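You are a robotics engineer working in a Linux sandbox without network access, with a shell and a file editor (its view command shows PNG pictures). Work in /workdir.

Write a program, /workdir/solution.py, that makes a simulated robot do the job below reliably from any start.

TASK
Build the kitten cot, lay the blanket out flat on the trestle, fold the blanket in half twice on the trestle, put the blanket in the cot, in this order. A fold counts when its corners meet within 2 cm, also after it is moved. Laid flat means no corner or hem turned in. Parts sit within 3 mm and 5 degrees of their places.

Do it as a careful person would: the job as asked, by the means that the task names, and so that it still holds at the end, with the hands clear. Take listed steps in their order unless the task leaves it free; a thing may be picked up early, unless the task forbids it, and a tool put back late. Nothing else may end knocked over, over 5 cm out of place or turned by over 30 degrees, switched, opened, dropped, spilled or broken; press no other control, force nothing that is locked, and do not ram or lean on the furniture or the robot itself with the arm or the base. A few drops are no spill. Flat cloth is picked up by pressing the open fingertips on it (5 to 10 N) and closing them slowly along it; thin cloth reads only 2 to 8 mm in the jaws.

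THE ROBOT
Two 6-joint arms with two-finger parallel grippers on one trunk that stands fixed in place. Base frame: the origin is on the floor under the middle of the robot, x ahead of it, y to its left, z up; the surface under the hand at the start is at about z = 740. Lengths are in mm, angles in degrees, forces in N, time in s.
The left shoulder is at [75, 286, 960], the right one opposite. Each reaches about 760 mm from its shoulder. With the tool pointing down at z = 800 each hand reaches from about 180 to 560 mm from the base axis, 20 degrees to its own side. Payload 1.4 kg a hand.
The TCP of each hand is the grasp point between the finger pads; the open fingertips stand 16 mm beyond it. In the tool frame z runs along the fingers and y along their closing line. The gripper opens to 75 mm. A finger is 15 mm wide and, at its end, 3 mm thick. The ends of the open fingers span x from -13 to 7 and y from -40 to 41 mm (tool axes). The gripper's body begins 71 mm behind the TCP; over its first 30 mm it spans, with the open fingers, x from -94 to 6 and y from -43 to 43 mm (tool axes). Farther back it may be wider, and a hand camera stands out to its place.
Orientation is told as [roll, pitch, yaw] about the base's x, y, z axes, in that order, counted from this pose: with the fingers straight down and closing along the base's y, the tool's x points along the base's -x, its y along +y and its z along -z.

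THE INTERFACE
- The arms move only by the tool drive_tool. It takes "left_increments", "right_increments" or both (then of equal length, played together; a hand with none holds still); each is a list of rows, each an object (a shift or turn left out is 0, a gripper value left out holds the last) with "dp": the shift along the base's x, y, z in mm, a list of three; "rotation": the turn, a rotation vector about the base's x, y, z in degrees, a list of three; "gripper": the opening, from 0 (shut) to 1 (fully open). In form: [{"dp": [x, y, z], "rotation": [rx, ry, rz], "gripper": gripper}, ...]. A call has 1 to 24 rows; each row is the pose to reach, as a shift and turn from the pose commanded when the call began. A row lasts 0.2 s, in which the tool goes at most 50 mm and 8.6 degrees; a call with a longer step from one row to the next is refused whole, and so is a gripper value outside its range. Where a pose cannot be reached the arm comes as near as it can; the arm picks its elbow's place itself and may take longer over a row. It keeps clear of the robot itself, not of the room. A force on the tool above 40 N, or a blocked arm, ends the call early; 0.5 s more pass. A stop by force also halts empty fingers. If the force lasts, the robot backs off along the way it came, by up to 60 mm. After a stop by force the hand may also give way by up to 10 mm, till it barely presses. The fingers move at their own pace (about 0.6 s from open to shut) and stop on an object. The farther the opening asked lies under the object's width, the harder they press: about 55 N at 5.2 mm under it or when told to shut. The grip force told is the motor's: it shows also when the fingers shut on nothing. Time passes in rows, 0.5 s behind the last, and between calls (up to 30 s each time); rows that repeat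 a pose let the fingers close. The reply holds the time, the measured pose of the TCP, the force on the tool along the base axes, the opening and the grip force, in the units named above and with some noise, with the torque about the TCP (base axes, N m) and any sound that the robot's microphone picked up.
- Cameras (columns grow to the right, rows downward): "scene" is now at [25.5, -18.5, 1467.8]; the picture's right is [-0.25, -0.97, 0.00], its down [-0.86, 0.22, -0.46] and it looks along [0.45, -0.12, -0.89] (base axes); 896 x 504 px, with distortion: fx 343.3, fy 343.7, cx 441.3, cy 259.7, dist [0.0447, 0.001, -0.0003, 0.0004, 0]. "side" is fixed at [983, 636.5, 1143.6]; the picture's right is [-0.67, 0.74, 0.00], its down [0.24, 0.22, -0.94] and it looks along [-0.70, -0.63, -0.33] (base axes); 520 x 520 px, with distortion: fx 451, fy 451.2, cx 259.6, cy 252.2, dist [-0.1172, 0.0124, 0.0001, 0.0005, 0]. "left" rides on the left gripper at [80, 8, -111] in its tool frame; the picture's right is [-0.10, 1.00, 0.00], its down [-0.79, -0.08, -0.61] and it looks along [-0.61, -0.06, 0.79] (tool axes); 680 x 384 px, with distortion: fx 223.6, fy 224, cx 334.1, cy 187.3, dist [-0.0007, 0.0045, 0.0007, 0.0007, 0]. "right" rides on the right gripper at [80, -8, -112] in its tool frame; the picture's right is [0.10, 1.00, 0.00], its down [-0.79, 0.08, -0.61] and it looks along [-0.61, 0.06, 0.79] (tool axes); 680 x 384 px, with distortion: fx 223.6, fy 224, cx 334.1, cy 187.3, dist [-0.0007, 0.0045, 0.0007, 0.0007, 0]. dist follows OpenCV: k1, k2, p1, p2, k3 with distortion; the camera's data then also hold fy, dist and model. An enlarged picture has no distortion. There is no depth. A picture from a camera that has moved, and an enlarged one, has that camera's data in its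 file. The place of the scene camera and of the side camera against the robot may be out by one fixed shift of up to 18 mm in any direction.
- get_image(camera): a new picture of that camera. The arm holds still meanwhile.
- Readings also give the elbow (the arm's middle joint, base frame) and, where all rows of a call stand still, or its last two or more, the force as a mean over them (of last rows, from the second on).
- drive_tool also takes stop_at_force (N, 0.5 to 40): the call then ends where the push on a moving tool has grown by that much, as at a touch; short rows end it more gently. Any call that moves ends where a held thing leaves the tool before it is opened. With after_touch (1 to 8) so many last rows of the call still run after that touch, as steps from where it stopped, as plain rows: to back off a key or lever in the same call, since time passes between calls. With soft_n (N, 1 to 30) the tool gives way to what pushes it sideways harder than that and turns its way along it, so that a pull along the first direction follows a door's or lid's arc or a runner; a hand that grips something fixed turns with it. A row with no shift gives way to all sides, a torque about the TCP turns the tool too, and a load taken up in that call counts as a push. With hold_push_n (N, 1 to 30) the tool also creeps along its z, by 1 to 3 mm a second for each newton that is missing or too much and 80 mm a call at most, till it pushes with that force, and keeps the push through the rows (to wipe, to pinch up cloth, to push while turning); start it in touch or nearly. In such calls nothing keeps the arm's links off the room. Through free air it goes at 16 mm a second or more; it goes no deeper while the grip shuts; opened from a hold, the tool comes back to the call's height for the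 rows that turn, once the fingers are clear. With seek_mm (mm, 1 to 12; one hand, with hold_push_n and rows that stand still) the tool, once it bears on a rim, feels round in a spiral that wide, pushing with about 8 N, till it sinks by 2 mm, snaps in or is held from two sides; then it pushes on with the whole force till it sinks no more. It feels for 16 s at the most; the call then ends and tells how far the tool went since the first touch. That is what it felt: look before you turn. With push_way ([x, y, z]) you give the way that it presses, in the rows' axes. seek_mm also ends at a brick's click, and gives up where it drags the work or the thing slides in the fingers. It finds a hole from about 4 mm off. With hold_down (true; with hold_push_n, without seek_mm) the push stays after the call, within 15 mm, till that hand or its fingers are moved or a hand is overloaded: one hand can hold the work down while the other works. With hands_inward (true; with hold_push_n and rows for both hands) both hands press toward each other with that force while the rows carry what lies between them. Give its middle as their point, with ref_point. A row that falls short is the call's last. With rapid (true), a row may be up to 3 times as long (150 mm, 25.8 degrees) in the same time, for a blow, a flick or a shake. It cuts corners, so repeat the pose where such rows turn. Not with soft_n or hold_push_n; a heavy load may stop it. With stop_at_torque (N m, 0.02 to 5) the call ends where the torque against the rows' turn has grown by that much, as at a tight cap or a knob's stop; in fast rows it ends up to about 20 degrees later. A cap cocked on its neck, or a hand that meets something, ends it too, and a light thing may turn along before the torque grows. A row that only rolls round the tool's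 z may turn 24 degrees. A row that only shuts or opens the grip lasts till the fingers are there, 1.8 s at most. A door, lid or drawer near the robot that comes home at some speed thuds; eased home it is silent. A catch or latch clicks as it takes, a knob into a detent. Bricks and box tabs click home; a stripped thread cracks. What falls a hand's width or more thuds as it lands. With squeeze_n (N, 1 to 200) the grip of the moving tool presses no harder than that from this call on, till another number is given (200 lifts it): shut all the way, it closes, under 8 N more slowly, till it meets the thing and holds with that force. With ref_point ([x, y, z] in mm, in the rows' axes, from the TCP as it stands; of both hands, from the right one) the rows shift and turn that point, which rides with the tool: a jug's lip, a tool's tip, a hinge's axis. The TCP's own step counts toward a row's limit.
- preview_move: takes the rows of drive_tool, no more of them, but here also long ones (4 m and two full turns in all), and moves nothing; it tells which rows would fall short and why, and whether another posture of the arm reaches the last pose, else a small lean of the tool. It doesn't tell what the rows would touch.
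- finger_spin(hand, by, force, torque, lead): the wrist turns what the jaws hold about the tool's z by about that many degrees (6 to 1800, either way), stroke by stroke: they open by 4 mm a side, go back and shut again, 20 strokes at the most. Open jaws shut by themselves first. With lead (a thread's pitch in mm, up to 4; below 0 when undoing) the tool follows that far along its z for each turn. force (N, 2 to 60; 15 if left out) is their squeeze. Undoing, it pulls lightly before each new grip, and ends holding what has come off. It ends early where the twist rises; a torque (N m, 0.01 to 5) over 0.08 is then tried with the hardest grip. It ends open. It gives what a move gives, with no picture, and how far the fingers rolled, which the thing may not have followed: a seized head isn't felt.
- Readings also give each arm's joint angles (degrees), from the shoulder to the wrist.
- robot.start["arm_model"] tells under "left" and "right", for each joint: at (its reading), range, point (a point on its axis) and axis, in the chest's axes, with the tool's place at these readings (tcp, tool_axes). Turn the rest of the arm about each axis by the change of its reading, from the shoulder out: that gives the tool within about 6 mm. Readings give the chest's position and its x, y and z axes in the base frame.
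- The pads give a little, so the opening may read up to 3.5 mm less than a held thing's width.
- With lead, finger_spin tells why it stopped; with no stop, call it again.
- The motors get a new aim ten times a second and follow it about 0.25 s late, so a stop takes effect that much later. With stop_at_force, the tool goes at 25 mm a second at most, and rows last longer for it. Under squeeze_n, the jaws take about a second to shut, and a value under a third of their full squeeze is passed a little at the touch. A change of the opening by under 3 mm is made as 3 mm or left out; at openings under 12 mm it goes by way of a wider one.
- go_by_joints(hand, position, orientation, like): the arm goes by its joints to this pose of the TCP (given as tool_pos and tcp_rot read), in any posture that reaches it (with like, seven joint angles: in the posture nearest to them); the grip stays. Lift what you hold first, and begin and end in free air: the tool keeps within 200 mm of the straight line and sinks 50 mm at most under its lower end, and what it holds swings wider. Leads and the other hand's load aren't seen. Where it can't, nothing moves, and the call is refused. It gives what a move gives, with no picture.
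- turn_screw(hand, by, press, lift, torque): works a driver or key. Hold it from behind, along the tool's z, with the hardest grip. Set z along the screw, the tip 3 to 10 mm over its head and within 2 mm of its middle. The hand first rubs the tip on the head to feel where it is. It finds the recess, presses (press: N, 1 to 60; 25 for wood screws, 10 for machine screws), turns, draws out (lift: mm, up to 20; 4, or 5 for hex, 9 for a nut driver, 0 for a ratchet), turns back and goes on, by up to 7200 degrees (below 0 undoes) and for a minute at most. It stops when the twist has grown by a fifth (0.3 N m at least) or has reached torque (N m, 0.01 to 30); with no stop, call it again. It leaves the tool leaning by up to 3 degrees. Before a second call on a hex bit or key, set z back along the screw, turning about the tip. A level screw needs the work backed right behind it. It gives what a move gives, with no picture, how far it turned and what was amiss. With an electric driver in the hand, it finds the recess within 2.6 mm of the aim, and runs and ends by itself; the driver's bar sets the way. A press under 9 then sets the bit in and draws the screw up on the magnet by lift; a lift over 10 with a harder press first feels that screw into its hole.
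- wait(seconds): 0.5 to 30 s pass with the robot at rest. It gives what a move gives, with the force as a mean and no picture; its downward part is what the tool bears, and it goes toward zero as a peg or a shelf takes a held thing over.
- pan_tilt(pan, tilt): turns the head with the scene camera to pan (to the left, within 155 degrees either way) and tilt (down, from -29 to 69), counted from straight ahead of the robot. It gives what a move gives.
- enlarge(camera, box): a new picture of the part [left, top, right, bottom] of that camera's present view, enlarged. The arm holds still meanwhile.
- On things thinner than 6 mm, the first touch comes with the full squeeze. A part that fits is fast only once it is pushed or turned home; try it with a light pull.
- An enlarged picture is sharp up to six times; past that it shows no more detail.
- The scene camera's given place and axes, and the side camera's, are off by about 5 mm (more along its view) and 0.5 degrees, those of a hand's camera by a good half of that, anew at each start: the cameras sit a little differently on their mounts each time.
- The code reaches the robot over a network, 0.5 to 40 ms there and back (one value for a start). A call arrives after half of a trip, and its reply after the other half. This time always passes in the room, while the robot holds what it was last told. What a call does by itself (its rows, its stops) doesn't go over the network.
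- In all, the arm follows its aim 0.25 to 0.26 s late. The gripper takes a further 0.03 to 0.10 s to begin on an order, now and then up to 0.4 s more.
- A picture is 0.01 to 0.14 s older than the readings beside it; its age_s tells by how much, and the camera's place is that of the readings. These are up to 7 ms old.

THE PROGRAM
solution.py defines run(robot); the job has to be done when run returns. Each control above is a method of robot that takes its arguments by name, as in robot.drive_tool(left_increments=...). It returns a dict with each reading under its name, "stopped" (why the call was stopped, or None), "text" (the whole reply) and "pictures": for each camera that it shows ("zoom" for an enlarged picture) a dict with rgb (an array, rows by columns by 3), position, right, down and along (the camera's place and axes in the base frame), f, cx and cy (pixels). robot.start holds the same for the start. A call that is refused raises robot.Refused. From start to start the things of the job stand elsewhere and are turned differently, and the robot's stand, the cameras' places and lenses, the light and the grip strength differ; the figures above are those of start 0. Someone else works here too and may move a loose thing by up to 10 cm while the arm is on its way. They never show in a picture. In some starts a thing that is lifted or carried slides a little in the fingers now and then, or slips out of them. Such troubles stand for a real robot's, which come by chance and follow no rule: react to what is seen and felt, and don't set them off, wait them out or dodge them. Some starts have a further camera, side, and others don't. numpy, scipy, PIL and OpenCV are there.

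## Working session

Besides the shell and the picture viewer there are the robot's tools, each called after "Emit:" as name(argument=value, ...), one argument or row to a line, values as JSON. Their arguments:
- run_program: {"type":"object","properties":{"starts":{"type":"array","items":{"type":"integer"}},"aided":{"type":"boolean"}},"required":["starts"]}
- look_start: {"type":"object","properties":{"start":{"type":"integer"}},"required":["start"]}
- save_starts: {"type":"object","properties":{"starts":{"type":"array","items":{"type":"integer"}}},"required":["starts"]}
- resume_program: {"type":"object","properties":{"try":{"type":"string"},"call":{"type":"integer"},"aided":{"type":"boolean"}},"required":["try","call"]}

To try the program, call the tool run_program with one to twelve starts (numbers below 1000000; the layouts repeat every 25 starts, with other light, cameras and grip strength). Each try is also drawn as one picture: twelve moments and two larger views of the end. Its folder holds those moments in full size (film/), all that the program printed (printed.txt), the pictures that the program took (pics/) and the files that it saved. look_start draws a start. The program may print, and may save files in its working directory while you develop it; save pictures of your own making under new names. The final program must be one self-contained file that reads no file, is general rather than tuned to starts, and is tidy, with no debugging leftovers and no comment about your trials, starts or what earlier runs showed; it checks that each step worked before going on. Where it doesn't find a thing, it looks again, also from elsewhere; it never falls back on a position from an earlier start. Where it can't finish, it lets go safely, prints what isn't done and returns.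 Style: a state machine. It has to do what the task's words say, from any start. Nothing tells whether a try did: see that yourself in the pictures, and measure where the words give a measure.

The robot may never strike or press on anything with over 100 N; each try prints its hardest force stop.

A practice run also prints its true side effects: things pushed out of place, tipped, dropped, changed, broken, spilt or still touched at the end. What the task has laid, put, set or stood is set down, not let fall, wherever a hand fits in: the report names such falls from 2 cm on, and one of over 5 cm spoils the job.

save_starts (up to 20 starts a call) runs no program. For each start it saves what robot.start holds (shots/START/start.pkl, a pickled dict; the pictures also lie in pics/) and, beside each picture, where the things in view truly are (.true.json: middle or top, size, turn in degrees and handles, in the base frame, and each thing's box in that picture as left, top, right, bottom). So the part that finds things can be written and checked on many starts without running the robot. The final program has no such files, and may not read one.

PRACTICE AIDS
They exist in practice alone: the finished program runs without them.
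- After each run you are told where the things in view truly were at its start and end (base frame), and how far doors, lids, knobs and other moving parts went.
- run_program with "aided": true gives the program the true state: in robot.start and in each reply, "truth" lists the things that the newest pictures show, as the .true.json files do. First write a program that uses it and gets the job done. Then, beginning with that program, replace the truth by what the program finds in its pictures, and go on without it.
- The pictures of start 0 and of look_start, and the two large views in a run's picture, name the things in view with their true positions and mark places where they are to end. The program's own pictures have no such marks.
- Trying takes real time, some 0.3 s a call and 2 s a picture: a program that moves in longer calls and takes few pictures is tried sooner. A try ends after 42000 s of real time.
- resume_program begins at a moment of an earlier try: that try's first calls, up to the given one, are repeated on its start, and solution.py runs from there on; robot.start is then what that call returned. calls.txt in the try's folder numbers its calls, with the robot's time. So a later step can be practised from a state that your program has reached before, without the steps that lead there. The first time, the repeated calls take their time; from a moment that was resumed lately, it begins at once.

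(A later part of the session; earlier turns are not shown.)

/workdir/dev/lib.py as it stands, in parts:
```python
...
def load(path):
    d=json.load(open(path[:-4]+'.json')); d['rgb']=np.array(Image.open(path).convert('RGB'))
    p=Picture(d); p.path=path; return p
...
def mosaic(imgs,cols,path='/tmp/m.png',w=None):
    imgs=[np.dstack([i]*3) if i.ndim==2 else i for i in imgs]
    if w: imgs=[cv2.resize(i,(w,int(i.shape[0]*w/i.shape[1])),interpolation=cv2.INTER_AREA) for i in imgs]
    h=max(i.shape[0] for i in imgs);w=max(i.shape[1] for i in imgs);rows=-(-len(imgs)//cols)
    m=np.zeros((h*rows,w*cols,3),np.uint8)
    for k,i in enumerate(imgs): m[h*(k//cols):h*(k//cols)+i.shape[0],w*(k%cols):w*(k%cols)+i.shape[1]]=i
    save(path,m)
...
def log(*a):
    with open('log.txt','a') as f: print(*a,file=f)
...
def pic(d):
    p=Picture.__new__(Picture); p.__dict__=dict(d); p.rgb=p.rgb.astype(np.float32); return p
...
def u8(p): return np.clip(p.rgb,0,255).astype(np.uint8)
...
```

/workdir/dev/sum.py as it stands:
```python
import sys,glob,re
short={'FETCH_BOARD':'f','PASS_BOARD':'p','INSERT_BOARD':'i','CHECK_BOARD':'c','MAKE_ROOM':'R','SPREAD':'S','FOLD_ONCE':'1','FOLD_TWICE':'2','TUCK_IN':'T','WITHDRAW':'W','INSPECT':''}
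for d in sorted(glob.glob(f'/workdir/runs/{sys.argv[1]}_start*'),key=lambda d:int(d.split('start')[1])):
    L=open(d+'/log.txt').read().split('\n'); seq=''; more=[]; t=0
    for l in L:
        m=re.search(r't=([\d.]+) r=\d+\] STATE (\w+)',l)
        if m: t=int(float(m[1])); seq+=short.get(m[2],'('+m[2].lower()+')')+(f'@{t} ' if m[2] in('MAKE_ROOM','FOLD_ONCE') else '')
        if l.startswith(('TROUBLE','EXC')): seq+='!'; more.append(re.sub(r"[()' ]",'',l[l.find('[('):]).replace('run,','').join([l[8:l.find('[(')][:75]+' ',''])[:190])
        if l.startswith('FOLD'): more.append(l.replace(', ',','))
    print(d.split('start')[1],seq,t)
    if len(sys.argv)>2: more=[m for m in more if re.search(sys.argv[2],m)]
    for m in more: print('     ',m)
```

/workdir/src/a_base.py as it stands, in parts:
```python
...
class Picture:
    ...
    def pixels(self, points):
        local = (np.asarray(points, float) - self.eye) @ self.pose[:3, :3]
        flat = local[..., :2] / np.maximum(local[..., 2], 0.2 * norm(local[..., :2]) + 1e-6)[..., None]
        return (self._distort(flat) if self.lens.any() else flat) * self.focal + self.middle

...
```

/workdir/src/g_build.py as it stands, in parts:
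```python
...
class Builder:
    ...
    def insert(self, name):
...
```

```bash
cd /workdir && cat src/f_reach.py dev/lib.py; cat dev/sol_batch.py dev/sol_queue.py dev/exp.py
```

```text
# ---------------------------------------------------------------- choosing the hand's attitude along a path

def attitudes(twists, sways, nods):
    """Turns of the tool about the vertical, about its closing line and across that line."""
    angles = block(twists, sways, nods)
    return angles, Rotation.from_euler("ZXY", angles[:, [0, 2, 1]], True).as_matrix() @ DOWN


def pinching(nod):
    return attitudes(np.arange(-50, 51, 10), np.arange(-55, 56, 5), (nod - 4, nod, nod + 4))


FREE = attitudes(np.arange(-90, 91, 15), *[(-110, -95, -80, -65, -50, -36, -24, -12, 0, 12, 24, 36, 50, 65, 80, 95, 110)] * 2)


class Station:
    """A point on a fingertip path.

    closing is the heading of the jaws' closing line and nod how far the fingers should point that way;
    care weighs leaving that attitude: by twisting, by swaying about the closing line and by nodding.
    Where the point can't be reached, it may give by so many mm toward the middle of the arm's range.
    shown are points that the arm should not hide from the head camera; drop is how far it must be free to sink.
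    """

    def __init__(self, point, closing, nod=0.0, care=(0.2, 0.2, 0.2), choices=FREE, opening=0.0, margin=12.0,
                 back=0.0, give=240, shown=None, sway=0.0, drop=0.0):
        self.point, self.closing, self.nod, self.care = np.asarray(point, float), closing, nod, care
        self.choices, self.opening, self.margin, self.back, self.give = choices, opening, margin, back, give
        self.shown, self.sway, self.drop = shown, sway, drop

    def options(self, rig, hand, boxes, flip):
        """The postures that may serve, and their costs; flip turns the hand by half a turn."""
        angles, turns = self.choices
        turns = turn(EZ, self.closing - 90) @ turns
        easier = unit(at_height(ARM_BASE[hand] + 300 * EX, min(self.point[2], 1100)) - self.point)
        for give in range(0, self.give + 1, 15):
            poses = frame(turns @ turn(EZ, 180 * flip), self.point + give * easier - turns @ (TIP + self.back * EY))
            joints, slack = rig.solve(hand, poses)
            costs = (((angles - (0, self.sway, self.nod)) * self.care / 20) ** 2).sum(1) + (np.maximum(14 - slack, 0) / 8) ** 2
            order = np.argsort(costs)
            order = order[slack[order] > 4][:600]
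            joints, poses, costs = joints[order], poses[order], costs[order] + give / 3
            balls = arm_balls(hand, joints, self.opening)
            room = np.minimum.reduce([clearance(balls, boxes), clearance(arm_balls(hand, joints, fingers=False), TABLE_TOP),
                                      3 * (apply(poses, [(-96, 0, -45)])[:, 0, 2] - TABLE_Z - 10)]) - self.margin
            if self.drop:
                room = np.minimum(room, clearance((balls[0] - self.drop * EZ, balls[1]), boxes))
            if (room > 0).any():
                break
        if self.shown is not None:
            costs += np.clip(25 - sight(rig.view.eye, self.shown, balls), 0, 50).sum(1) / 12
        return joints[room > 0], (costs + (np.maximum(20 - room, 0) / 14) ** 2)[room > 0]


def arm_gap(hand, joints, others):
    return between(arm_balls(hand, joints, 50), arm_balls(OTHER[hand], others, 50))


def jostling(gaps):
    return (np.maximum(60 - gaps, 0) / 20) ** 2 + (np.maximum(38 - gaps, 0) / 3) ** 2


def best_path(hand, options, start, others):
    """The best postures among the options of a row of stations, and their cost; others are the other arm's postures."""
    layers, totals, before = [], np.zeros(1), None if start is None else start[None]
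    for index, (joints, costs) in enumerate(options):
        if not len(joints):
            return np.inf, None
        if others is not None:
            costs = costs + jostling(arm_gap(hand, joints, others[index]))
        joints, costs = joints[np.argsort(costs)[:250]], np.sort(costs)[:250]
        steps = np.zeros((1, len(joints))) if before is None else (((joints - before[:, None]) / 50) ** 2).sum(-1)
        layers.append((joints, np.argmin(totals[:, None] + steps, 0)))
        totals, before = (totals[:, None] + steps).min(0) + costs, joints
    path, best = [], np.argmin(totals)
    for joints, back in reversed(layers):
        path.insert(0, joints[best])
        best = back[best]
    return totals.min(), np.array(path)


def plan_paths(rig, stations, boxes, flips=None, crowded=False):
    """Paths for one hand or for two that keep clear of each other: (cost, {hand: poses}, {hand: flip}).

    With flips given, the hands already hold something and go on from where they are.
    With crowded, a hand that has no stations can't make way.
    """
    options = {hand: {flip: [station.options(rig, hand, boxes, flip) for station in row]
                      for flip in ([flips[hand]] if flips else (0, 1))} for hand, row in stations.items()}
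    still = {OTHER[hand]: np.tile(rig.posture(OTHER[hand]), (len(row), 1)) for hand, row in stations.items() if crowded}

    def plan(hand, others):
        return min((best_path(hand, row, rig.posture(hand) if flips else None, others) + (flip,)
                    for flip, row in options[hand].items()), key=lambda found: found[0])

    def in_turn(hands):
        costs, postures, chosen = {}, dict(still), {}
        for hand in hands:
            costs[hand], postures[hand], chosen[hand] = plan(hand, postures.get(OTHER[hand]))
            if postures[hand] is None:
                return np.inf, {}, {}, np.inf
        paths, gap = {hand: tool_pose(hand, joints) for hand, joints in postures.items()}, np.inf
        if len(paths) == 2:
            gap = arm_gap("left", *(solve_arm(hand, dense(paths[hand], 4))[0] for hand in HANDS)).min()
        cost = sum(costs.values()) + jostling(gap) if gap > 20 else np.inf
        return cost, {hand: paths[hand] for hand in stations}, chosen, gap

    best = in_turn(stations)
    if len(stations) == 2 and best[3] < 70:
        best = min(in_turn(HANDS * 2), in_turn(HANDS[::-1] * 2), key=lambda found: found[0])
    return best[:3]
import glob,json,os,sys,pickle,time
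for _f in sorted(glob.glob('/workdir/src/*.py')):
    exec(compile(open(_f).read(),_f,'exec'))
from PIL import Image
np.set_printoptions(precision=1,suppress=True,linewidth=170)
def load(path):
    d=json.load(open(path[:-4]+'.json')); d['rgb']=np.array(Image.open(path).convert('RGB'))
    p=Picture(d); p.path=path; return p
def save(path,img): Image.fromarray(np.asarray(img).astype(np.uint8)).save(path)
def mosaic(imgs,cols,path='/tmp/m.png',w=None):
    imgs=[np.dstack([i]*3) if i.ndim==2 else i for i in imgs]
    if w: imgs=[cv2.resize(i,(w,int(i.shape[0]*w/i.shape[1])),interpolation=cv2.INTER_AREA) for i in imgs]
    h=max(i.shape[0] for i in imgs);w=max(i.shape[1] for i in imgs);rows=-(-len(imgs)//cols)
    m=np.zeros((h*rows,w*cols,3),np.uint8)
    for k,i in enumerate(imgs): m[h*(k//cols):h*(k//cols)+i.shape[0],w*(k%cols):w*(k%cols)+i.shape[1]]=i
    save(path,m)
def label(img,t,at=(4,14)):
    cv2.putText(img,str(t),at,0,0.5,(0,0,0),3);cv2.putText(img,str(t),at,0,0.5,(255,255,0),1);return img
def truth(s):
    d={}
    for s2 in (s%25,s%25+25):
        for f in glob.glob(f'/workdir/shots/{s2}/pics/*.true.json'):
            for o in json.load(open(f))['things']: d[o['name']]=o
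    return d
import re
def start_no(): return int(re.search(r'start(\d+)',os.getcwd()).group(1))
def log(*a):
    with open('log.txt','a') as f: print(*a,file=f)
class Spy:
    """dev wrapper: logs every call and keeps truth"""
    def __init__(s,robot):
        s._r=robot; s.start=robot.start; s.Refused=robot.Refused; s.T={o['name']:o for o in robot.start.get('truth',[])}; s.n=0; s.t0=time.time()
        s.f=open('calls.pkl','wb'); SPY[0]=s; s.t=0; pickle.dump(robot.start,open('start.pkl','wb')); open('src.txt','w').write(''.join(open(f).read() for f in sorted(glob.glob('/workdir/src/*.py'))))
    def __getattr__(s,name):
        def call(**k):
            r=getattr(s._r,name)(**k); s.n+=1; s.t=r.get('t',s.t)
            s.T.update({o['name']:o for o in r.get('truth',[])})
            pickle.dump((s.n,name,k,{a:b for a,b in r.items() if a!='pictures'},time.time()-s.t0),s.f); s.f.flush()
            extra=[l for l in r['text'].split('\n') if not re.match(r'(t:|left_|right_|chest|head pan|taken|\S+ joints allow|[\d.]+ times|stops so far)',l)]
            if extra or r['stopped']: log('   #',s.n,name,r.get('t'),extra)
            return r
        return call
def box(c,size,yaw=0):
    return np.array([np.array(c)+turn(EZ,yaw)@(np.array(s)*size/2) for s in itertools.product((-1,1),repeat=3)])
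def calls(d):
    out=[];f=open(d+'/calls.pkl','rb')
    try:
        while True: out.append(pickle.load(f))
    except Exception: return out
def pic(d):
    p=Picture.__new__(Picture); p.__dict__=dict(d); p.rgb=p.rgb.astype(np.float32); return p
def draw(p,parts,pose,img=None,col=(255,255,0),covers=()):
    img=u8(p) if img is None else img
    for u in outline(p,parts,pose,covers)[1]: cv2.circle(img,tuple((u*16).astype(int)),12,col,-1,cv2.LINE_AA,4)
    return img

def u8(p): return np.clip(p.rgb,0,255).astype(np.uint8)
SPY=[None]; _k=[0]
def fmt(x):
    if isinstance(x,(float,np.floating)): return f'{x:.2f}'
    return str(x)
def trace(*a,show=None,img=None,outline=None,hands=(),board=None,pose=None,keep=None,quiet=False,grips=None,stage=None,job=None,peek=None,tuck=None):
    s=SPY[0]
    if quiet: return
    if s is None: print(*map(fmt,a)); return
    tag=''
    if keep is not None and KEEP[0]:
        pk=lambda p: {**p.__dict__,'rgb':u8(p)}
        pickle.dump(([pk(p) for p in keep[0]],*keep[1:],dict(s.T)),open(f'k{s.n:03d}.pkl','wb'))
    if board and s.T:
        if pose is None: s.get_image(camera='scene')
        if board in s.T:
            o=s.T[board]; c=s.T['kitten cot'] if 'kitten cot' in s.T else s.T['cot']; C=frame(turn(EZ,c['yaw']),at_height(c.get('centre',c.get('top')),740)); mid=(0,0,o['size'][2]/2)
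            t=apply(inverse(C),o['centre'])
            if pose is None: a+=('TRUE',t-apply(SEATS[board],mid),wrap(o['yaw']-c['yaw']),o['tilt'])
            else: a+=('ERR',apply(pose,mid)-t,wrap(heading(pose[:3,0])-o['yaw']+c['yaw']))
    if outline is not None:
        img=show_outline(outline,s.T); pickle.dump((s.n,outline.points,s.T.get('blanket')),open(f'o{s.n:03d}.pkl','wb'))
    if stage:
        c,f=stage; p=c.rig.close_up(np.array([e+turn(EZ,f.way)@v for e in f.ends.values() for v in block((50,-f.length/2-50),(-40,40),[0])]),0); C=np.array(s.T['blanket']['own_corners'],float); A=turn(EZ,f.way); tips={h:tip(c.rig.pose(h)) for h in HANDS}
        pickle.dump(({**p.__dict__,'rgb':u8(p)},C,f,tips,{h:c.rig.joints(h) for h in HANDS}),open(f's{s.n:03d}.pkl','wb')); i=lambda v:np.round(v).astype(int).tolist()
        for h in HANDS:
            near=C[np.abs((C-f.ends[h])@A[:,1])<90]; near=near[np.argsort(near[:,2])]
            a+=(h[0],'tip',i((tips[h]-f.ends[h])@A),'off',i((tips[h]-tip(c.rig.goal[h]))@A),'z',c.rig.goal[h][:3,2]@A,'C',i((near-f.ends[h])@A))
        img=cv2.resize(u8(p),(p.size[0]*400//p.size[1],400),interpolation=cv2.INTER_AREA)
    if job:
        j,st=job; c=j.cloth; tag={'FOLD_ONCE':'FLAT','FOLD_TWICE':'1','DRAW_COT_NEAR':'2','TIDY_UP':'COT','WITHDRAW':'COT'}.get(st.name)
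        if tag and not j.setbacks[st]:
            try: fold_state(c,c.look() if tag=='COT' else j.outline,tag)
            except Exception as e: why(e)
        tag=''; checkpoint(j.rig,j,st)
        if st.name in HALT or s.t>CAP[0] and st.name in('SPREAD','PASS_BOARD','FETCH_BOARD'): raise SystemError('halt')
    if peek and PEEK:
        c,nips=peek; rig=c.rig
        while rig.queue: rig._send({})
        h=PEEK[0]; n=nips[h]; PEEK[1].append(np.concatenate([cv2.resize(u8(rig.close_up(n.point+block((-45,55),(-65,65),[15]),0)),(360,280),interpolation=cv2.INTER_AREA),cv2.resize(np.asarray(s.enlarge(camera=h,box=[250,130,430,270])['pictures']['zoom']['rgb']).astype(np.uint8),(360,280))])); C=np.array(s.T['blanket']['own_corners'],float)[c.ids][[1,0,3,2]]; A=turn(EZ,n.closing)
        a=(a[0],rig.gap(h),'tips',((apply(rig.pose(h),TIP+np.outer((-.5,.5),EY)*rig.gap(h))-n.point)@A).round().astype(int).tolist(),'C',((C-n.point)@A).astype(int).tolist())
    if tuck:
        c=tuck; at=(tip(c.rig.pose('left'))+tip(c.rig.pose('right')))/2; at=at_height(at,(at[2]+760)/2); img=cv2.resize(u8(c.rig.close_up(at+block((-190,190),(-190,190),[0]),0)),(460,400),interpolation=cv2.INTER_AREA)
        if 'side' in s.start['pictures'] and VERBOSE[0]: img=np.concatenate([img,side_view(at,230,200,(460,400))])
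        C=np.array(s.T['blanket']['own_corners'],float)[c.ids][[1,0,3,2]]; a+=((C-at_height(C[0],740)).astype(int).tolist(),'max',int(max(norm((p-q)[:2]) for p in C for q in C)),'span',c.span(),norm(tip(c.rig.goal['left'])-tip(c.rig.goal['right'])),[c.rig.gap(h) for h in HANDS])
    if grips:
        rig,nips=grips; ims=[cv2.resize(np.asarray(s.enlarge(camera=h,box=[250,130,430,270])['pictures']['zoom']['rgb']).astype(np.uint8),(360,280)) for h in nips]; img=np.concatenate(ims,1)
        if 'blanket' in s.T:
            C=np.array(s.T['blanket']['own_corners'])
            for h,n in nips.items():
                d=C-tip(rig.pose(h)); d=d[np.argsort(norm(d))]; d=d[norm(d)<max(norm(d[0])+1,70)]; a+=('CORNER',(d@turn(EZ,n.closing+180*(n.back<0))).astype(int).tolist())
    if hands and VERBOSE[0]:
        ims=[np.asarray(s.get_image(camera=h)['pictures'][h]['rgb']).astype(np.uint8) for h in hands if h in s.start['pictures']]
        ims=[cv2.resize(i[120:384,190:490],(575,506),interpolation=cv2.INTER_CUBIC) if i.shape[0]==384 else cv2.resize(i,(506,506)) if i.shape[0]==520 else cv2.resize(i[:,150:750],(600,506)) for i in ims]
        img=np.concatenate(ims,1)
    if (outline is not None or hands) and 'blanket' in s.T: a=a+('TRUE',np.array(s.T['blanket']['own_corners']).astype(int).tolist(),s.T['blanket'].get('lies_open'))
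    if show is not None or img is not None:
        _k[0]+=1; tag=f'd{_k[0]:03d}_{a[0]}.jpg'.replace(' ','_'); Image.fromarray(draw(*show) if img is None else img).save(tag,quality=88)
    log(f'[{s.n} t={s.t} r={time.time()-s.t0:.0f}]',*map(fmt,a),tag)
def show_outline(o,T=None,marks=()):
    p=o.picture; im=u8(p)
    for u in p.pixels(o.points[::2]): cv2.circle(im,tuple((u*16).astype(int)),10,(255,255,0),-1,cv2.LINE_AA,4)
    for t in o.tips():
        u=p.pixels(t.point); cv2.circle(im,tuple(u.astype(int)),5,(0,255,255),1); label(im,f'{t.score:.2f}',tuple(p.pixels(t.point-22*toward(t.inward)).astype(int)-(14,-4)))
    if T is not None and 'blanket' in T:
        for i,c in enumerate(T['blanket']['own_corners']):
            u=p.pixels(c).astype(int); cv2.drawMarker(im,tuple(u),(255,255,255),cv2.MARKER_CROSS,12,1); cv2.putText(im,str(i),tuple(u+(5,-5)),0,0.7,(255,255,255),2)
    for m in marks: cv2.drawMarker(im,tuple(p.pixels(m).astype(int)),(0,0,255),cv2.MARKER_TILTED_CROSS,10,2)
    return im

VERBOSE=[True]; KEEP=[False]
import traceback
def guard(f):
    def run(robot):
        try: f(Spy(robot))
< truncated lines 245-277 >
...if x.startswith(f)][0]; s=open(f).read(); assert s.count(a)==1,(f,s.count(a),a); open(f,'w').write(s.replace(a,b))
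def prepared(robot):
    """dev: survey, cached per start number"""
    g=Rig(robot); sc=Scene(g); f=f'/workdir/dev/cache/{start_no()}.pkl'
    if os.path.exists(f):
        d=pickle.load(open(f,'rb')); sc.__dict__.update(d['scene']); g.gains,g.correction=d['gains'],d['correction']
        for h in HANDS: g.calibration[h]=Calibration(h,d['cal'][h]); g.goal[h]=g.pose(h)
        g.reading=robot.pan_tilt(pan=d['pan'],tilt=55); sc.rest(which=2); g.look()
    else:
        sc.survey(); pan=[c[2]['pan'] for c in calls('.') if c[1]=='pan_tilt'][-1]
        pickle.dump(dict(scene={k:v for k,v in sc.__dict__.items() if k!='rig'},gains=g.gains,correction=g.correction,cal={h:g.calibration[h].values for h in HANDS},pan=pan),open(f,'wb'))
    return g,sc
def cut(f,a,b,new):
    f='/workdir/src/'+[x for x in os.listdir('/workdir/src') if x.startswith(f)][0]; s=open(f).read(); i=s.index(a); j=s.index(b,i) if b else len(s); open(f,'w').write(s[:i]+new+s[j:])

class Replay:
    """feeds a recorded try back to the program"""
    class Refused(Exception): pass
    def __init__(s,d,start):
        s.C=calls(d); s.files=sorted(f for f in glob.glob(d+'/pics/*.png') if not os.path.basename(f).startswith('000')); s.n=0; s.T={}
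        s.files.sort(key=lambda f:int(os.path.basename(f).split('_')[0]))
        f=d+'/start.pkl'
        s.start=pickle.load(open(f if os.path.exists(f) else f'/workdir/shots/{start}/start.pkl','rb'))
    def __getattr__(s,name):
        def call(**k):
            if s.n>=len(s.C): raise EOFError
            c=s.C[s.n]; s.n+=1; assert c[1]==name,(s.n,c[1],name)
            r=dict(c[3]); s.T.update({o['name']:o for o in r.get('truth',[])})
            if name in ('enlarge','get_image'):
                f=s.files.pop(0); d=json.load(open(f[:-4]+'.json')); d['rgb']=np.array(Image.open(f).convert('RGB'))
                r['pictures']={'zoom' if name=='enlarge' else k['camera']:d}
            return r
        return call
def checkpoint(g,*objs):
    r=g.robot; g.robot=None; rd=g.reading; g.reading={a:b for a,b in rd.items() if a!='pictures'}
    pickle.dump((g,)+objs,open(f'cp{r.n}.pkl','wb')); g.robot=r; log('checkpoint',r.n)
def restore(robot,path):
    o=pickle.load(open(path,'rb')); o[0].robot=robot; robot.start['pictures']={'scene':0,'left':0,'right':0,**pickle.load(open(os.path.dirname(path)+'/start.pkl','rb'))['pictures']}; return o

def why(e): log('TROUBLE',str(e)[:150],[(t.name,t.lineno) for t in traceback.extract_tb(e.__traceback__)[1:]])

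VARY={}; _rng=np.random.default_rng(os.getpid())
def vary():
    for k,v in VARY.items(): P[k]=v[_rng.integers(len(v))]
def film(c,hand='right'):
    t=tip(c.rig.pose(hand)); m=(t+at_height(SPY[0].T['blanket']['centre'] if t[2]>1100 and t[1]>-250 else c.scene.cot[:3,3],770))/2
    p=c.rig.close_up(m+block((-190,190),(-190,190),[0]),0); return cv2.resize(u8(p),(p.size[0]*270//p.size[1],270),interpolation=cv2.INTER_AREA)

HALT=[]; PEEK=[]; CAP=[1e9]
def side_view(at,w=170,h=80,size=(640,300)):
    s=SPY[0]; p=Picture(pickle.load(open(f'/workdir/shots/{start_no()}/start.pkl','rb'))['pictures']['side']); u=p.pixels(at); k=np.array([w,h])*p.focal[0]/norm(p.eye-at)
    return cv2.resize(np.asarray(s.enlarge(camera='side',box=[int(v) for v in np.clip(np.r_[u-k,u+k],0,520)])['pictures']['zoom']['rgb']).astype(np.uint8),size,interpolation=cv2.INTER_AREA)
def sheet(ims,cols=3):
    ims=ims+[ims[0]*0]*(-len(ims)%cols); trace('scoop',img=np.concatenate([np.concatenate(ims[i:i+cols],1) for i in range(0,len(ims),cols)],0))
def pop():
    L=open('/workdir/dev/queue.txt').read().strip().split('\n'); open('/workdir/dev/queue.txt','w').write('\n'.join(L[1:])); log('BEGIN',time.ctime(),L[0]); return L[0]
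def fold_state(c,o,tag):
    """offsets from the bottom corner: along the long side outward, across outward, height"""
    C=np.array(SPY[0].T['blanket']['own_corners'],float); way=c.way() if tag!='COT' else heading(c.scene.cot[:3,0]); R=rectangle(o,way); sides=norm(np.roll(R,-1,0)-R).astype(int)
    u=unit(R[1]+R[0]-R[2]-R[3]); A=np.array([u,np.cross(EZ,u),EZ]).T; rel=lambda i,j:((C[c.ids[i]]-at_height(C[c.ids[j]],740))@A).round().astype(int).tolist()
    if tag=='FLAT': c.ids=[int(np.argmin(norm(C-r))) for r in R]; D=(C[c.ids]-R)[:,:2]; log('FOLD0',sides,norm(D-np.median(D,0)).astype(int),C[c.ids,2].astype(int)-740,SPY[0].T['blanket']['lies_open']); return R
    if tag=='1': log('FOLD1',sides,'A',rel(3,2),'B',rel(0,1))
    else: log('FOLD'+tag,sides,rel(0,1),rel(3,1),rel(2,1),'max',int(max(norm((a-b)[:2]) for a in C for b in C)))
    ps=[c.rig.close_up(R[k]+block((-75,45),(-60,60),[10])+(0,15*s,0),0) for k,s in ((1,1),(2,-1))[:1+(tag=='1')]] if tag!='COT' else [c.rig.close_up(C.mean(0)+block((-60,60),(-60,60),[0]),0)]
    pickle.dump((tag,[{**p.__dict__,'rgb':u8(p)} for p in [o.picture]+ps],R,C[c.ids]),open(f'z{SPY[0].n:03d}.pkl','wb')); trace('zoom',img=np.concatenate([cv2.resize(u8(p),(500,500),interpolation=cv2.INTER_AREA) for p in ps],1))
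    return R
def whole(robot,first='FETCH_BOARD'):
    g,sc=prepared(robot); j=Job(robot); j.rig,j.scene,j.homes=g,sc,dict(cot=sc.cot,rack=sc.rack,leaflet=sc.leaflet); j.builder,j.cloth=Builder(g,sc),Cloth(g,sc); j.spreader,j.folder=Spreader(j.cloth),Folder(j.cloth)
    if first=='MAKE_ROOM': no_build()
    j.run(State[first]); return j
def again(robot,run,call):
    g,j,st=restore(robot,f'/workdir/runs/{run}_start{start_no()}/cp{call}.pkl'); j.begun[st]-=1; return j,st
class _Old(pickle.Unpickler):
    def find_class(s,m,n): return (lambda v:next(x for x in State if x.task==v[0])) if n=='State' else super().find_class(m,n)
def again(robot,run,call):
    d=f'/workdir/runs/{run}_start{start_no()}'; g,j,st=_Old(open(f'{d}/cp{call}.pkl','rb')).load(); g.robot=robot; robot.t=g.reading['t']; robot.n=call; open('start.pkl','wb').write(open(d+'/start.pkl','rb').read())
    robot.start['pictures']={'scene':0,'left':0,'right':0,**pickle.load(open(d+'/start.pkl','rb'))['pictures']}
    j.begun={**dict.fromkeys(State,0),**j.begun}; j.setbacks={**dict.fromkeys(State,0),**j.setbacks}; j.begun[st]-=1
    if not isinstance(j.setbacks,dict): j.setbacks=dict.fromkeys(State,0); j.due=st; j.spreader.shortfall=15.
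    return j,st
def try_tuck(robot,run,call,see=True,whole=False,**k):
    j,st=again(robot,run,call); [(Q if a in Q and not a.startswith('P') else P).update({a.lstrip('P'):b}) for a,b in k.items()]; c=j.cloth
    if see: PEEK[:]=['right',[]]
    if not whole:
        def stop(*a,**k): raise SystemError('halt')
        c.carry=stop
    try: j.tuck_in(); j.scene.rest(which=2); fold_state(c,c.look(),'COT')
    finally:
        if see: sheet(PEEK[1],5)

def no_build():
    global RIBS,RIB_GRASPS
    RIBS,RIB_GRASPS=12.,RACK_SLOT['footboard']@shift(0,0,50)@frame(turn(EX,12))@plate_grasps([0],[0],range(-50,51,10))@shift(-TIP)
    def f(sc): sc.boards={n:sc.rack@RACK_SLOT[n] for n in BOARDS}
    Scene.find_empty_rack=f
def shots(d):
    """call number -> (picture file, last arm reading, truth)"""
    files=sorted((f for f in glob.glob(d+'/pics/*.png') if not os.path.basename(f).startswith('000')),key=lambda f:int(os.path.basename(f).split('_')[0])); out={}; rd=None; T={}
    for c in calls(d):
        T={**T,**{o['name']:o for o in c[3].get('truth',[])}}
        if 'left_tool_pos' in c[3]: rd=c[3]
        if c[1] in('enlarge','get_image'): out[c[0]]=(files.pop(0),rd,T,c[2]['camera'])
    return out
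def job_at(d,call):
    n=max(k for k in (int(re.search(r'cp(\d+)',f)[1]) for f in glob.glob(d+'/cp*.pkl')) if k<=call); return _Old(open(f'{d}/cp{n}.pkl','rb')).load()[1]
class Still:
    """hands out recorded pictures"""
    def __init__(s,S,zoom=None,scene=None): s.S,s.z,s.s=S,zoom,scene
    def _p(s,n):
        f=s.S[n][0]; d=json.load(open(f[:-4]+'.json')); d['rgb']=np.array(Image.open(f).convert('RGB')); return d
    def enlarge(s,**k): return {'pictures':{'zoom':s._p(s.z)}}
    def get_image(s,**k): return {'pictures':{'scene':s._p(s.s)}}
import sys; sys.path.insert(0,'/workdir/dev')
from lib import *
@guard
def run(robot):
    VERBOSE[0]=False; CAP[0]=600; whole(robot); log('END')
import sys; sys.path.insert(0,'/workdir/dev')
from exp import *
@guard
def run(robot):
    VERBOSE[0]=False; exec(pop(),{**globals(),'robot':robot}); log('END')
from lib import *
import lib
def rel(c,tag):
    SPY[0].get_image(camera='scene') if tag[0]=='!' else None
    C=np.array(SPY[0].T['blanket']['own_corners'],float)[c.ids][[1,0,3,2]]
    log(tag,(C-at_height(C[0],740)).astype(int).tolist(),'max',int(max(norm((a-b)[:2]) for a in C for b in C)),C[0],SPY[0].T['blanket']['lies_open'])
def try_crease(robot,run,call,hands={'left':1,'right':-1},inset=30,depth=55,before=70,step=18,splay=0,see=False,cot=False,drag=30,low=28,edge=1,turn_by=90,last=15,taut=8,**k):
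    j,st=again(robot,run,call); P.update(k); c=j.cloth; rig=c.rig; R=j.corners(); ims=[]
    if edge<0: R=np.roll(R,2,0)
    mid=R[2:].mean(0); way=heading(R[:2].mean(0)-mid); L=norm(R[:2].mean(0)-mid); half=norm(R[2]-R[3])/2-inset
    src=frame(turn(EZ,way),mid); hang=L-depth+20
    if see: PEEK[:]=[see,[]]
    nips={h:Nip(apply(src,(depth,s*half,0)),way-s*splay,before,0,(2,0.5,4),step) for h,s in hands.items()}
    dst=c.scene.cot@frame(turn(EZ,90),(0,-135,COT_FLOOR)) if cot else frame(turn(EZ,way+turn_by),R.mean(0))@shift(-L/2,0,0)
    def row(F,course,**o): return {h:[Station(apply(F,(run,s*(half+taut),up)),heading(F[:3,0])-splay*s*np.clip(1.3-up/100,0,1),last*(up<120),(0.4,0.2,0.3),opening=20,margin=4,sway=-25*s*np.clip(up/100-0.3,0,1),**o) for run,up in course] for h,s in hands.items()}
    def shot(at): ims.append(np.concatenate([side_view(at,230,200,(460,400)),cv2.resize(u8(rig.close_up(at+block((-190,190),(-190,190),[0]),0)),(460,400),interpolation=cv2.INTER_AREA)]))
    try:
        rel(c,'!before')
        lift=row(src,[(depth+20,110),(L*0.6,hang-20),(L*0.7,hang+50)])
        course=[(L+drag,hang+50+90*cot),(L+drag,hang+15)]+[(L+drag-r,u) for r,u in (trailing(hang,s*hang,0.3) for s in (0.05,0.2,0.4,0.6,0.75))]+[(depth,low)]
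        lay=row(dst,course)
        c.take(nips,{h:lift[h][2:]+lay[h][1::3] for h in hands}); rel(c,'!pinched')
        c.carry({h:lift[h]+lay[h][:1] for h in hands},pace=0.4); rig.stay(list(hands),bias=rig.sag(list(hands),0.7),rows=4)
        shot(apply(dst,(L+drag,0,150))); rel(c,'hang')
        c.carry({h:lay[h][1:5] for h in hands},pace=0.4); shot(apply(dst,(L/2,0,60))); rel(c,'half')
        c.carry({h:lay[h][5:] for h in hands},pace=0.4); shot(apply(dst,(L/2,0,30))); rel(c,'laid')
        c.let_go({h:heading(dst[:3,0])+180-splay*s for h,s in hands.items()}); c.scene.rest(which=2); shot(apply(dst,(L/2,0,0))); rel(c,'end')
    finally:
        if see: sheet(PEEK[1],5)
        if ims: sheet(ims,4)
def try_squeeze(robot,run,call,hands={'left':1,'right':-1},d=30,see=False,cot=False,drag=20,low=10,turn_by=-90,taut=10,whole=True,lean=0,hangturn=1,**k):
    j,st=again(robot,run,call); P.update(k); c=j.cloth; rig=c.rig; R=np.roll(j.corners(),2,0); ims=[]
    mid=R[2:].mean(0); way=heading(R[:2].mean(0)-mid); L=norm(R[:2].mean(0)-mid); depth=d*.707; half=norm(R[2]-R[3])/2-depth
    src=frame(turn(EZ,way),mid); hang=L-depth-15
    if see: PEEK[:]=[see,[]]
    nips={h:Nip(R[2 if s>0 else 3]+d*toward(way-45*s),way+45*s,37.5,37.5,(2,0.5,4)) for h,s in hands.items()}
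    dst=c.scene.cot@frame(turn(EZ,90),(0,-135,COT_FLOOR)) if cot else frame(turn(EZ,way+turn_by),R.mean(0))@shift(-L/2,0,0)
    def row(F,course,**o): return {h:[Station(apply(F,(run,s*(half-20+taut),up)),heading(F[:3,0])+45*s*(1-hangturn*np.clip(up/100-0.3,0,1)),0,(0.4,0.2,0.3+(up<40)),opening=20,margin=4,sway=-30*s*np.clip(up/100-0.3,0,1),**o) for run,up in course] for h,s in hands.items()}
    def shot(at): ims.append(np.concatenate([side_view(at,230,200,(460,400)),cv2.resize(u8(rig.close_up(at+block((-190,190),(-190,190),[0]),0)),(460,400),interpolation=cv2.INTER_AREA)]))
    try:
        rel(c,'!before')
        lift=row(src,[(depth+40,110),(L*0.6,hang-20),(L*0.7,hang+50)])
        course=[(L+drag,hang+50+90*cot),(L+drag,hang+15)]+[(L+drag-r,u) for r,u in (trailing(hang,s*hang,0.3) for s in (0.05,0.2,0.4,0.6,0.75))]+[(depth,low)]
        lay=row(dst,course)
        c.take(nips,{h:lift[h][2:]+lay[h][1::3] for h in hands}); rel(c,'!pinched')
        if not whole: return
        c.carry({h:lift[h]+lay[h][:1] for h in hands},pace=0.4); rig.stay(list(hands),bias=rig.sag(list(hands),0.7),rows=4)
        shot(apply(dst,(L+drag,0,150))); rel(c,'hang')
        c.carry({h:lay[h][1:5] for h in hands},pace=0.4); shot(apply(dst,(L/2,0,60))); rel(c,'half')
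        c.carry({h:lay[h][5:] for h in hands},pace=0.4); shot(apply(dst,(L/2,0,30))); rel(c,'laid')
        rig.stay(list(hands),{h:(10,75) for h in hands},rows=8); c.flips={}; rel(c,'!open')
        rig.move({h:shift(70*EZ-10*toward(heading(dst[:3,0])-45*s))@rig.goal[h] for h,s in hands.items()},pace=0.4); c.scene.rest(which=2); shot(apply(dst,(L/2,0,0))); rel(c,'end')
    finally:
        if see: sheet(PEEK[1],5)
        if ims: sheet(ims,4)
def try_one(robot,run,call,h='right',d=30,see=False,drag=10,low=8,turn_by=-90,peel=((60,70),(200,150),(330,230),(350,350)),fr=0.12,sway=50,first=0,pace=0.4,at=(0,-60),**k):
    j,st=again(robot,run,call); P.update(k); c=j.cloth; rig=c.rig; R=j.corners(); ims=[]
    way=heading(R[3]-R[1]); bis=heading(unit(R[[0,2]]-R[1]).sum(0)); hang=norm(R[3]-R[1])-d; off=wrap(bis-way)
    if see: PEEK[:]=[see,[]]
    nip=Nip(R[1]+d*toward(bis),bis+90,37.5,37.5,(2,0.5,4))
    src=frame(turn(EZ,way),nip.point); dst=frame(turn(EZ,way+turn_by),R.mean(0)+(*at,0))@shift(d-164,0,0)
    def row(F,course,sw): return [Station(apply(F,(run,0,up)),heading(F[:3,0])+90+off,0,(0.5,0.3,0.5+(up<40)),opening=20,margin=4,sway=s) for (run,up),s in zip(course,sw)]
    def shot(at): ims.append(np.concatenate([side_view(at,230,200,(460,400)),cv2.resize(u8(rig.close_up(at+block((-190,190),(-190,190),[0]),0)),(460,400),interpolation=cv2.INTER_AREA)])); log('z',rig.goal[h][:3,2])
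    try:
        lift=row(src,peel,[sway]*9)
        course=[(hang+drag,hang+50),(hang+drag,hang+10)]+[(hang+drag-r,u) for r,u in (trailing(hang,s*hang,fr) for s in (0.05,0.2,0.4,0.6,0.8))]+[(0,low)]
        lay=row(dst,course,[sway]*6+[sway/2,0])
        c.take({h:nip},{h:lift[2:]+lay[1::3]})
        c.carry({h:lift[:2]},pace=0.4); shot(apply(src,(150,0,60)))
        c.carry({h:lift[2:]+lay[:1]},pace=0.4); rig.stay([h],bias=rig.sag([h],0.7),rows=4)
        shot(apply(dst,(hang+drag,0,190))); rel(c,'hang')
        c.carry({h:lay[1:6]},pace=pace); shot(apply(dst,(hang/2,0,60))); rel(c,'half')
        c.carry({h:lay[6:]},pace=pace)
        rig.stay([h],{h:(10,60)},rows=6,more=True); c.flips={}
        rig.move({h:shift(70*EZ-20*dst[:3,0])@rig.goal[h]},pace=0.4); c.scene.rest(which=2); shot(apply(dst,(hang/2,0,0))); rel(c,'end')
    finally:
        if see: sheet(PEEK[1],5)
        if ims: sheet(ims,4)
```

```bash
cd /workdir && sed -n 1,60p src/g_build.py | head -80; grep -n "def " src/g_build.py; sed -n '/def free_for_cot/,/def slide_rack/p' src/g_build.py
```

```text
# ---------------------------------------------------------------- building the cot

ENTRY = POST_TOP - COT_FLOOR
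FEET = block((-138, 138), (-SLOT_Y, SLOT_Y), [0])
FOOT_ENDS = block((-BOARD_HALF, BOARD_HALF), [0], [0])
FOOT_MARKS = block((-134, -80, 80, 134), [0], (0, 40))
JAWS, STAND_OFF = 34.0, shift(-70 * EZ)


def plate_grasps(xs, zs, tilts):
    """Tool poses that close on the faces of an upright plate, in the plate's frame."""
    x, z, tilt, flip = np.array(list(itertools.product(xs, zs, tilts, (0, 180))), float).T
    return frame(about(1, np.radians(tilt)) @ DOWN @ about(2, np.radians(flip)), np.c_[x, 0 * x, z])


RIBS, RIB_GRASPS = 28.0, RACK_SLOT["footboard"] @ plate_grasps([0], [6], range(-50, 51, 10)) @ shift(-TIP)


def on_board(name, points):
    flat = points.reshape(-1, 3)[:, ::2]
    hulls = [cv2.convexHull(part[:, ::2].astype(np.float32))[:, 0] for part in BOARDS[name]]
    return np.any([within(hull, flat) for hull in hulls], 0).reshape(points.shape[:-1])


def board_points(name, step):
    points = block(np.linspace(-130, 130, round(260 / step) + 1), [0], np.arange(4, 150, step))
    return points[on_board(name, points)]


def board_grasps(name):
    """The grasps that have the pads on a board and keep its edge off the palm."""
    grasps = plate_grasps(range(-120, 121, 15), range(22, 135, 9), range(-96, 97, 12))
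    pads = apply(grasps, [(6, 0, 17), (-6, 0, 17), (6, 0, -8), (-14, 0, -8)])
    grasps = grasps[(on_board(name, pads) & ((norm(pads - PAW) > 22) | (name != "headboard"))).all(1)]
    x, _, z = np.moveaxis((board_points(name, 7) - grasps[:, None, :3, 3]) @ grasps[:, :3, :3], -1, 0)
    return grasps[(z > np.where((x > -112) & (x < 22), -42, -85)).all(1)]


def strain(rig, hand, poses, boxes, opening=JAWS, margin=2.0):
    """How near tool poses are to the arm's limits and to obstacles; infinite where they can't be taken."""
    joints, slack = rig.solve(hand, poses)
    costs, fits = np.full(slack.shape, np.inf), slack > 3
    room = clearance(arm_balls(hand, joints[fits], opening), boxes) - margin
    costs[fits] = np.where(room > 0, (np.maximum(14 - slack[fits], 0) / 6) ** 2 + (np.maximum(10 - room, 0) / 8) ** 2, np.inf)
    return costs


def insecurity(name, grasps, ups=EZ):
    """How far off centre grasps are, and how little a board may slide down in them."""
    above = apply(grasps, [6 * EZ]) + np.c_[[16, 24, 32, 40]] * np.reshape(ups, (-1, 1, 3))
    spare = on_board(name, above - 6 * EX) & on_board(name, above + 6 * EX)
    return (grasps[:, 0, 3] / 110) ** 2 + 0.3 * (~spare).sum(1) ** 2


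def grasp_costs(rig, hand, name, place, grasps, lift, boxes):
    """The cost of taking a board from a place, or setting it down there, with each grasp."""
    poses = np.array([place @ grasps, shift(lift * EZ) @ place @ grasps, place @ grasps @ STAND_OFF])
    costs = np.full(len(grasps), np.inf)
12:def plate_grasps(xs, zs, tilts):
21:def on_board(name, points):
27:def board_points(name, step):
32:def board_grasps(name):
41:def strain(rig, hand, poses, boxes, opening=JAWS, margin=2.0):
50:def insecurity(name, grasps, ups=EZ):
57:def grasp_costs(rig, hand, name, place, grasps, lift, boxes):
66:def astray(poses, place, marks=FEET):
71:def drags(rng, count, longest):
80:def nudge(leaflet, table):
87:def tilted(end, push, low, high, sway=(0, 0)):
93:def crowding(first, second):
99:def draw_lots(rng, costs, count):
107:    def __init__(self, rig, scene):
113:    def approach(self, hand, pose, opening=JAWS):
116:    def take(self, hand, pose, thickness=9.5):
129:    def release(self, hand):
136:    def free_for_cot(self, poses, margin):
144:    def steer_cot(self, goal, tolerance):
146:        def way_left(cot):
157:    def drag_cot(self, cost_of, count, longest=100):
193:    def slide_rack(self, goals):
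210:    def nudge_leaflet(self):
230:    def seat_costs(self, name, hand, cot, grasps):
234:    def bring_within_reach(self, name):
235:        def reach(cot):
248:    def meeting_costs(self, name, places, grips):
270:    def meeting(self, name, hand, grips, costs):
288:    def hold(self, name, hand, grip):
293:    def watch(self, name, lookout=None):
305:    def fetch(self, name):
330:    def can_insert(self, name):
333:    def pass_on(self, name):
352:    def feet(self, name):
357:    def post_lookout(self, name):
386:    def bring(self, name, poses, **options):
390:    def line_up(self, name, end, push, low, high):
401:    def slide_in(self, name):
433:    def insert(self, name):
446:    def check_seat(self, name):
460:    def back_off(self):
473:    def put_back(self, name):
    def free_for_cot(self, poses, margin):
        """Which poses have the cot on the trestle and clear of the other things."""
        scene = self.scene
        around = scene.boxes("cot", "table", *scene.seated)
        rim = np.concatenate([COT_RIM] + [apply(SEATS[name], part[::2]) for name in scene.seated for part in BOARDS[name]])
        return (scene.on_table(apply(poses, FEET), margin + 4).all(-1)
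                & (around.distance(apply(poses, rim)).min(-1) > min(around.distance(apply(scene.cot, rim)).min(), margin)))

    def steer_cot(self, goal, tolerance):
        """Slides the cot to a pose in as many pulls as it takes; a pull turns it by about a degree in 5 mm at most."""
        def way_left(cot):
            far, turned = norm(cot[:2, 3] - goal[:2, 3]), 5 * abs(wrap(heading(cot[:3, 0]) - heading(goal[:3, 0])))
            return max(far, turned) + 0.3 * min(far, turned)

        for pulls in range(7):
            trace("astray", astray(self.scene.cot, goal))
            if astray(self.scene.cot, goal) < tolerance + 3 * pulls:
                return
            self.drag_cot(lambda cot: way_left(cot) / 20, 8000, min(1.3 * way_left(self.scene.cot), 260))
        raise Trouble("the cot does not go where it is to be")

    def drag_cot(self, cost_of, count, longest=100):
        """Slides the cot by a rail to the pose of least cost that one pull can bring it to."""
        rig, scene = self.rig, self.scene
        holds, slides = drags(self.rng, count, longest)
        fits = self.free_for_cot(scene.cot @ slides[:, 1:], 8).all(1) & (BODY.distance(apply(scene.cot, holds)) > 75)
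        holds, slides, best = holds[fits], slides[fits], (np.inf, None, None)
        costs = np.array([cost_of(end) for end in scene.cot @ slides[:, -1]])
        for i, hand in itertools.product(np.argsort(costs)[:600], set(HANDS) - {self.holder}):
            if costs[i] >= best[0]:
                break
            grasps = frame(turn(EZ, 90), holds[i]) @ plate_grasps([0], [0], range(-60, 61, 10))
            poses = scene.cot @ slides[i][:, None] @ grasps
            digging = poses[0, :, :3, 2] @ unit(poses[-1, 0, :3, 3] - poses[0, 0, :3, 3])
            strains = (strain(rig, hand, poses[0], scene.boxes("blanket"), margin=0)
                       + strain(rig, hand, np.r_[poses, poses @ STAND_OFF], scene.boxes("cot", "blanket", *scene.seated)).max(0)
                       + (1 + grasps[:, 2, 2]) + 20 * np.maximum(digging, 0) ** 2)
            if costs[i] + 0.3 * strains.min() < best[0]:
                best = costs[i] + 0.3 * strains.min(), hand, poses[:, np.argmin(strains)]
        cost, hand, poses = best
        if not np.isfinite(cost):
            raise Trouble("the cot can't be brought within reach")
        goal = poses[-1] @ inverse(poses[0]) @ scene.cot
        trace("drag", hand, cost, poses[0, :3, 3], poses[0, :3, 2], "to", goal[:3, 3], heading(goal[:3, 0]))
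        scene.make_way(hand, poses)
        self.approach(hand, poses[0])
        before = scene.cot
        scene.find_cot()
        if apart(before, scene.cot)[0] < 5 and self.take(hand, poses[0]):
            try:
                rig.move({hand: poses[1:]}, pace=0.25)
                rig.settle([hand], 4, 2)
            finally:
                scene.expect_cot(poses[np.argmin(norm(tip(poses) - tip(rig.pose(hand))))] @ inverse(poses[0]) @ scene.cot)
            self.release(hand)
        scene.find_cot()

    def slide_rack(self, goals):
```

```bash
cd /workdir && python3 dev/sum.py 074 'FOLD[012C]|pinched|moves' | cut -c1-260 | head -90; ls runs | tail -20
```

```text
0 fppicfppicR@187 SSS1@454 2(draw_cot_near)!(draw_cot_near)T(tidy_up)!(tidy_up)!(tidy_up)!(tidy_up)! 697
      FOLD0 [392 520 391 511] [7 2 2 3] [3 3 3 3] 0.99
      FOLD1 [200 531 197 520] A [20,8,11] B [9,16,14]
      FOLD2 [208 284 202 229] [8,14,16] [25,-2,11] [10,-8,23] max 25
      FOLDCOT [166 275 200 241] [-72,27,36] [-236,-58,43] [-218,-56,41] max 242
2 fppicfppi!picR@243 S1@417 2(draw_cot_near)!(draw_cot_near)!(draw_cot_near)!(draw_cot_near)T!! 806
      FOLD0 [394 519 388 512] [2 3 2 4] [ 7  3  3 11] 0.99
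      FOLD1 [197 521 199 519] A [12,-1,9] B [7,-7,8]
      FOLD2 [205 271 209 248] [6,-6,6] [21,-9,11] [0,-4,30] max 22
4 fppicfppicR@225 S1@366 2(draw_cot_near)!(draw_cot_near)!(draw_cot_near)!(draw_cot_near)!(draw_cot_near)!(draw_cot_near)!(draw_cot_near)!(draw_cot_near)! 487
      FOLD0 [387 518 394 511] [15  5  2  5] [ 3  7  3 12] 0.98
      FOLD1 [201 534 199 518] A [18,1,9] B [12,-12,11]
      FOLD2 [203 270 203 260] [10,-14,12] [11,-18,24] [9,-30,29] max 31
13 fppicfppi!picR@228 SS1@428 2(draw_cot_near)!(draw_cot_near)!(draw_cot_near)!(draw_cot_near)!(draw_cot_near)!(draw_cot_near)!(draw_cot_near)!(draw_cot_near)! 546
      FOLD0 [393 517 397 514] [12  4  1  3] [17  4  3  9] 1.0
      FOLD1 [192 529 200 519] A [21,-1,9] B [10,0,10]
      FOLD2 [210 270 202 248] [9,0,8] [6,-20,20] [-12,-31,28] max 38
19 fppicfppicR@190 S1@318 2(draw_cot_near)T!(tidy_up)!(tidy_up)!(tidy_up)!(tidy_up)! 506
      FOLD0 [389 516 395 515] [ 8  1  1 11] [3 3 3 5] 0.99
      FOLD1 [197 531 197 521] A [20,10,17] B [5,6,22]
      FOLD2 [201 292 199 227] [5,7,18] [41,-29,35] [-7,-19,46] max 50
21 fpi!f!f!f!f!f!f!f!f!f! 125
060_start13
061_start13
062_start13
063_start13
064_start13
065_start13
066_start13
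067_start13
068_start13
069_start13
070_start13
071_start13
072_start13
073_start13
074_start0
074_start13
074_start19
074_start2
074_start21
074_start4
```

```bash
cd /workdir && cat > /tmp/z.py <<'E'
import sys; sys.path.insert(0,'/workdir/dev')
from lib import *
ims=[]
for d in sorted(glob.glob('runs/074_*')):
    for f in sorted(glob.glob(d+'/z*.pkl')):
        tag,ps,R,C=pickle.load(open(f,'rb'))
        if tag!='2': continue
        p=pic(ps[1]); im=u8(p); print(f,im.shape)
        u=p.pixels(C.mean(0)).astype(int); a=np.clip(u-130,0,None)
        g=np.log(cv2.GaussianBlur(p.rgb[...,0],(0,0),1.5)+5); e=np.hypot(cv2.Sobel(g,cv2.CV_32F,1,0),cv2.Sobel(g,cv2.CV_32F,0,1))
        e=np.dstack([np.clip(e*2500,0,255).astype(np.uint8)]*3)
        for c in p.pixels(C): cv2.circle(e,tuple(c.astype(int)),3,(255,0,0),1)
        ims.append(np.concatenate([cv2.resize(i[a[1]:a[1]+260,a[0]:a[0]+260],(320,320)) for i in (im,e)]))
mosaic(ims,5)
E
python3 /tmp/z.py
```

```text
runs/074_start0/z292.pkl (506, 896, 3)
runs/074_start13/z324.pkl (506, 896, 3)
runs/074_start19/z241.pkl (506, 896, 3)
runs/074_start2/z328.pkl (506, 896, 3)
runs/074_start4/z272.pkl (506, 896, 3)
```

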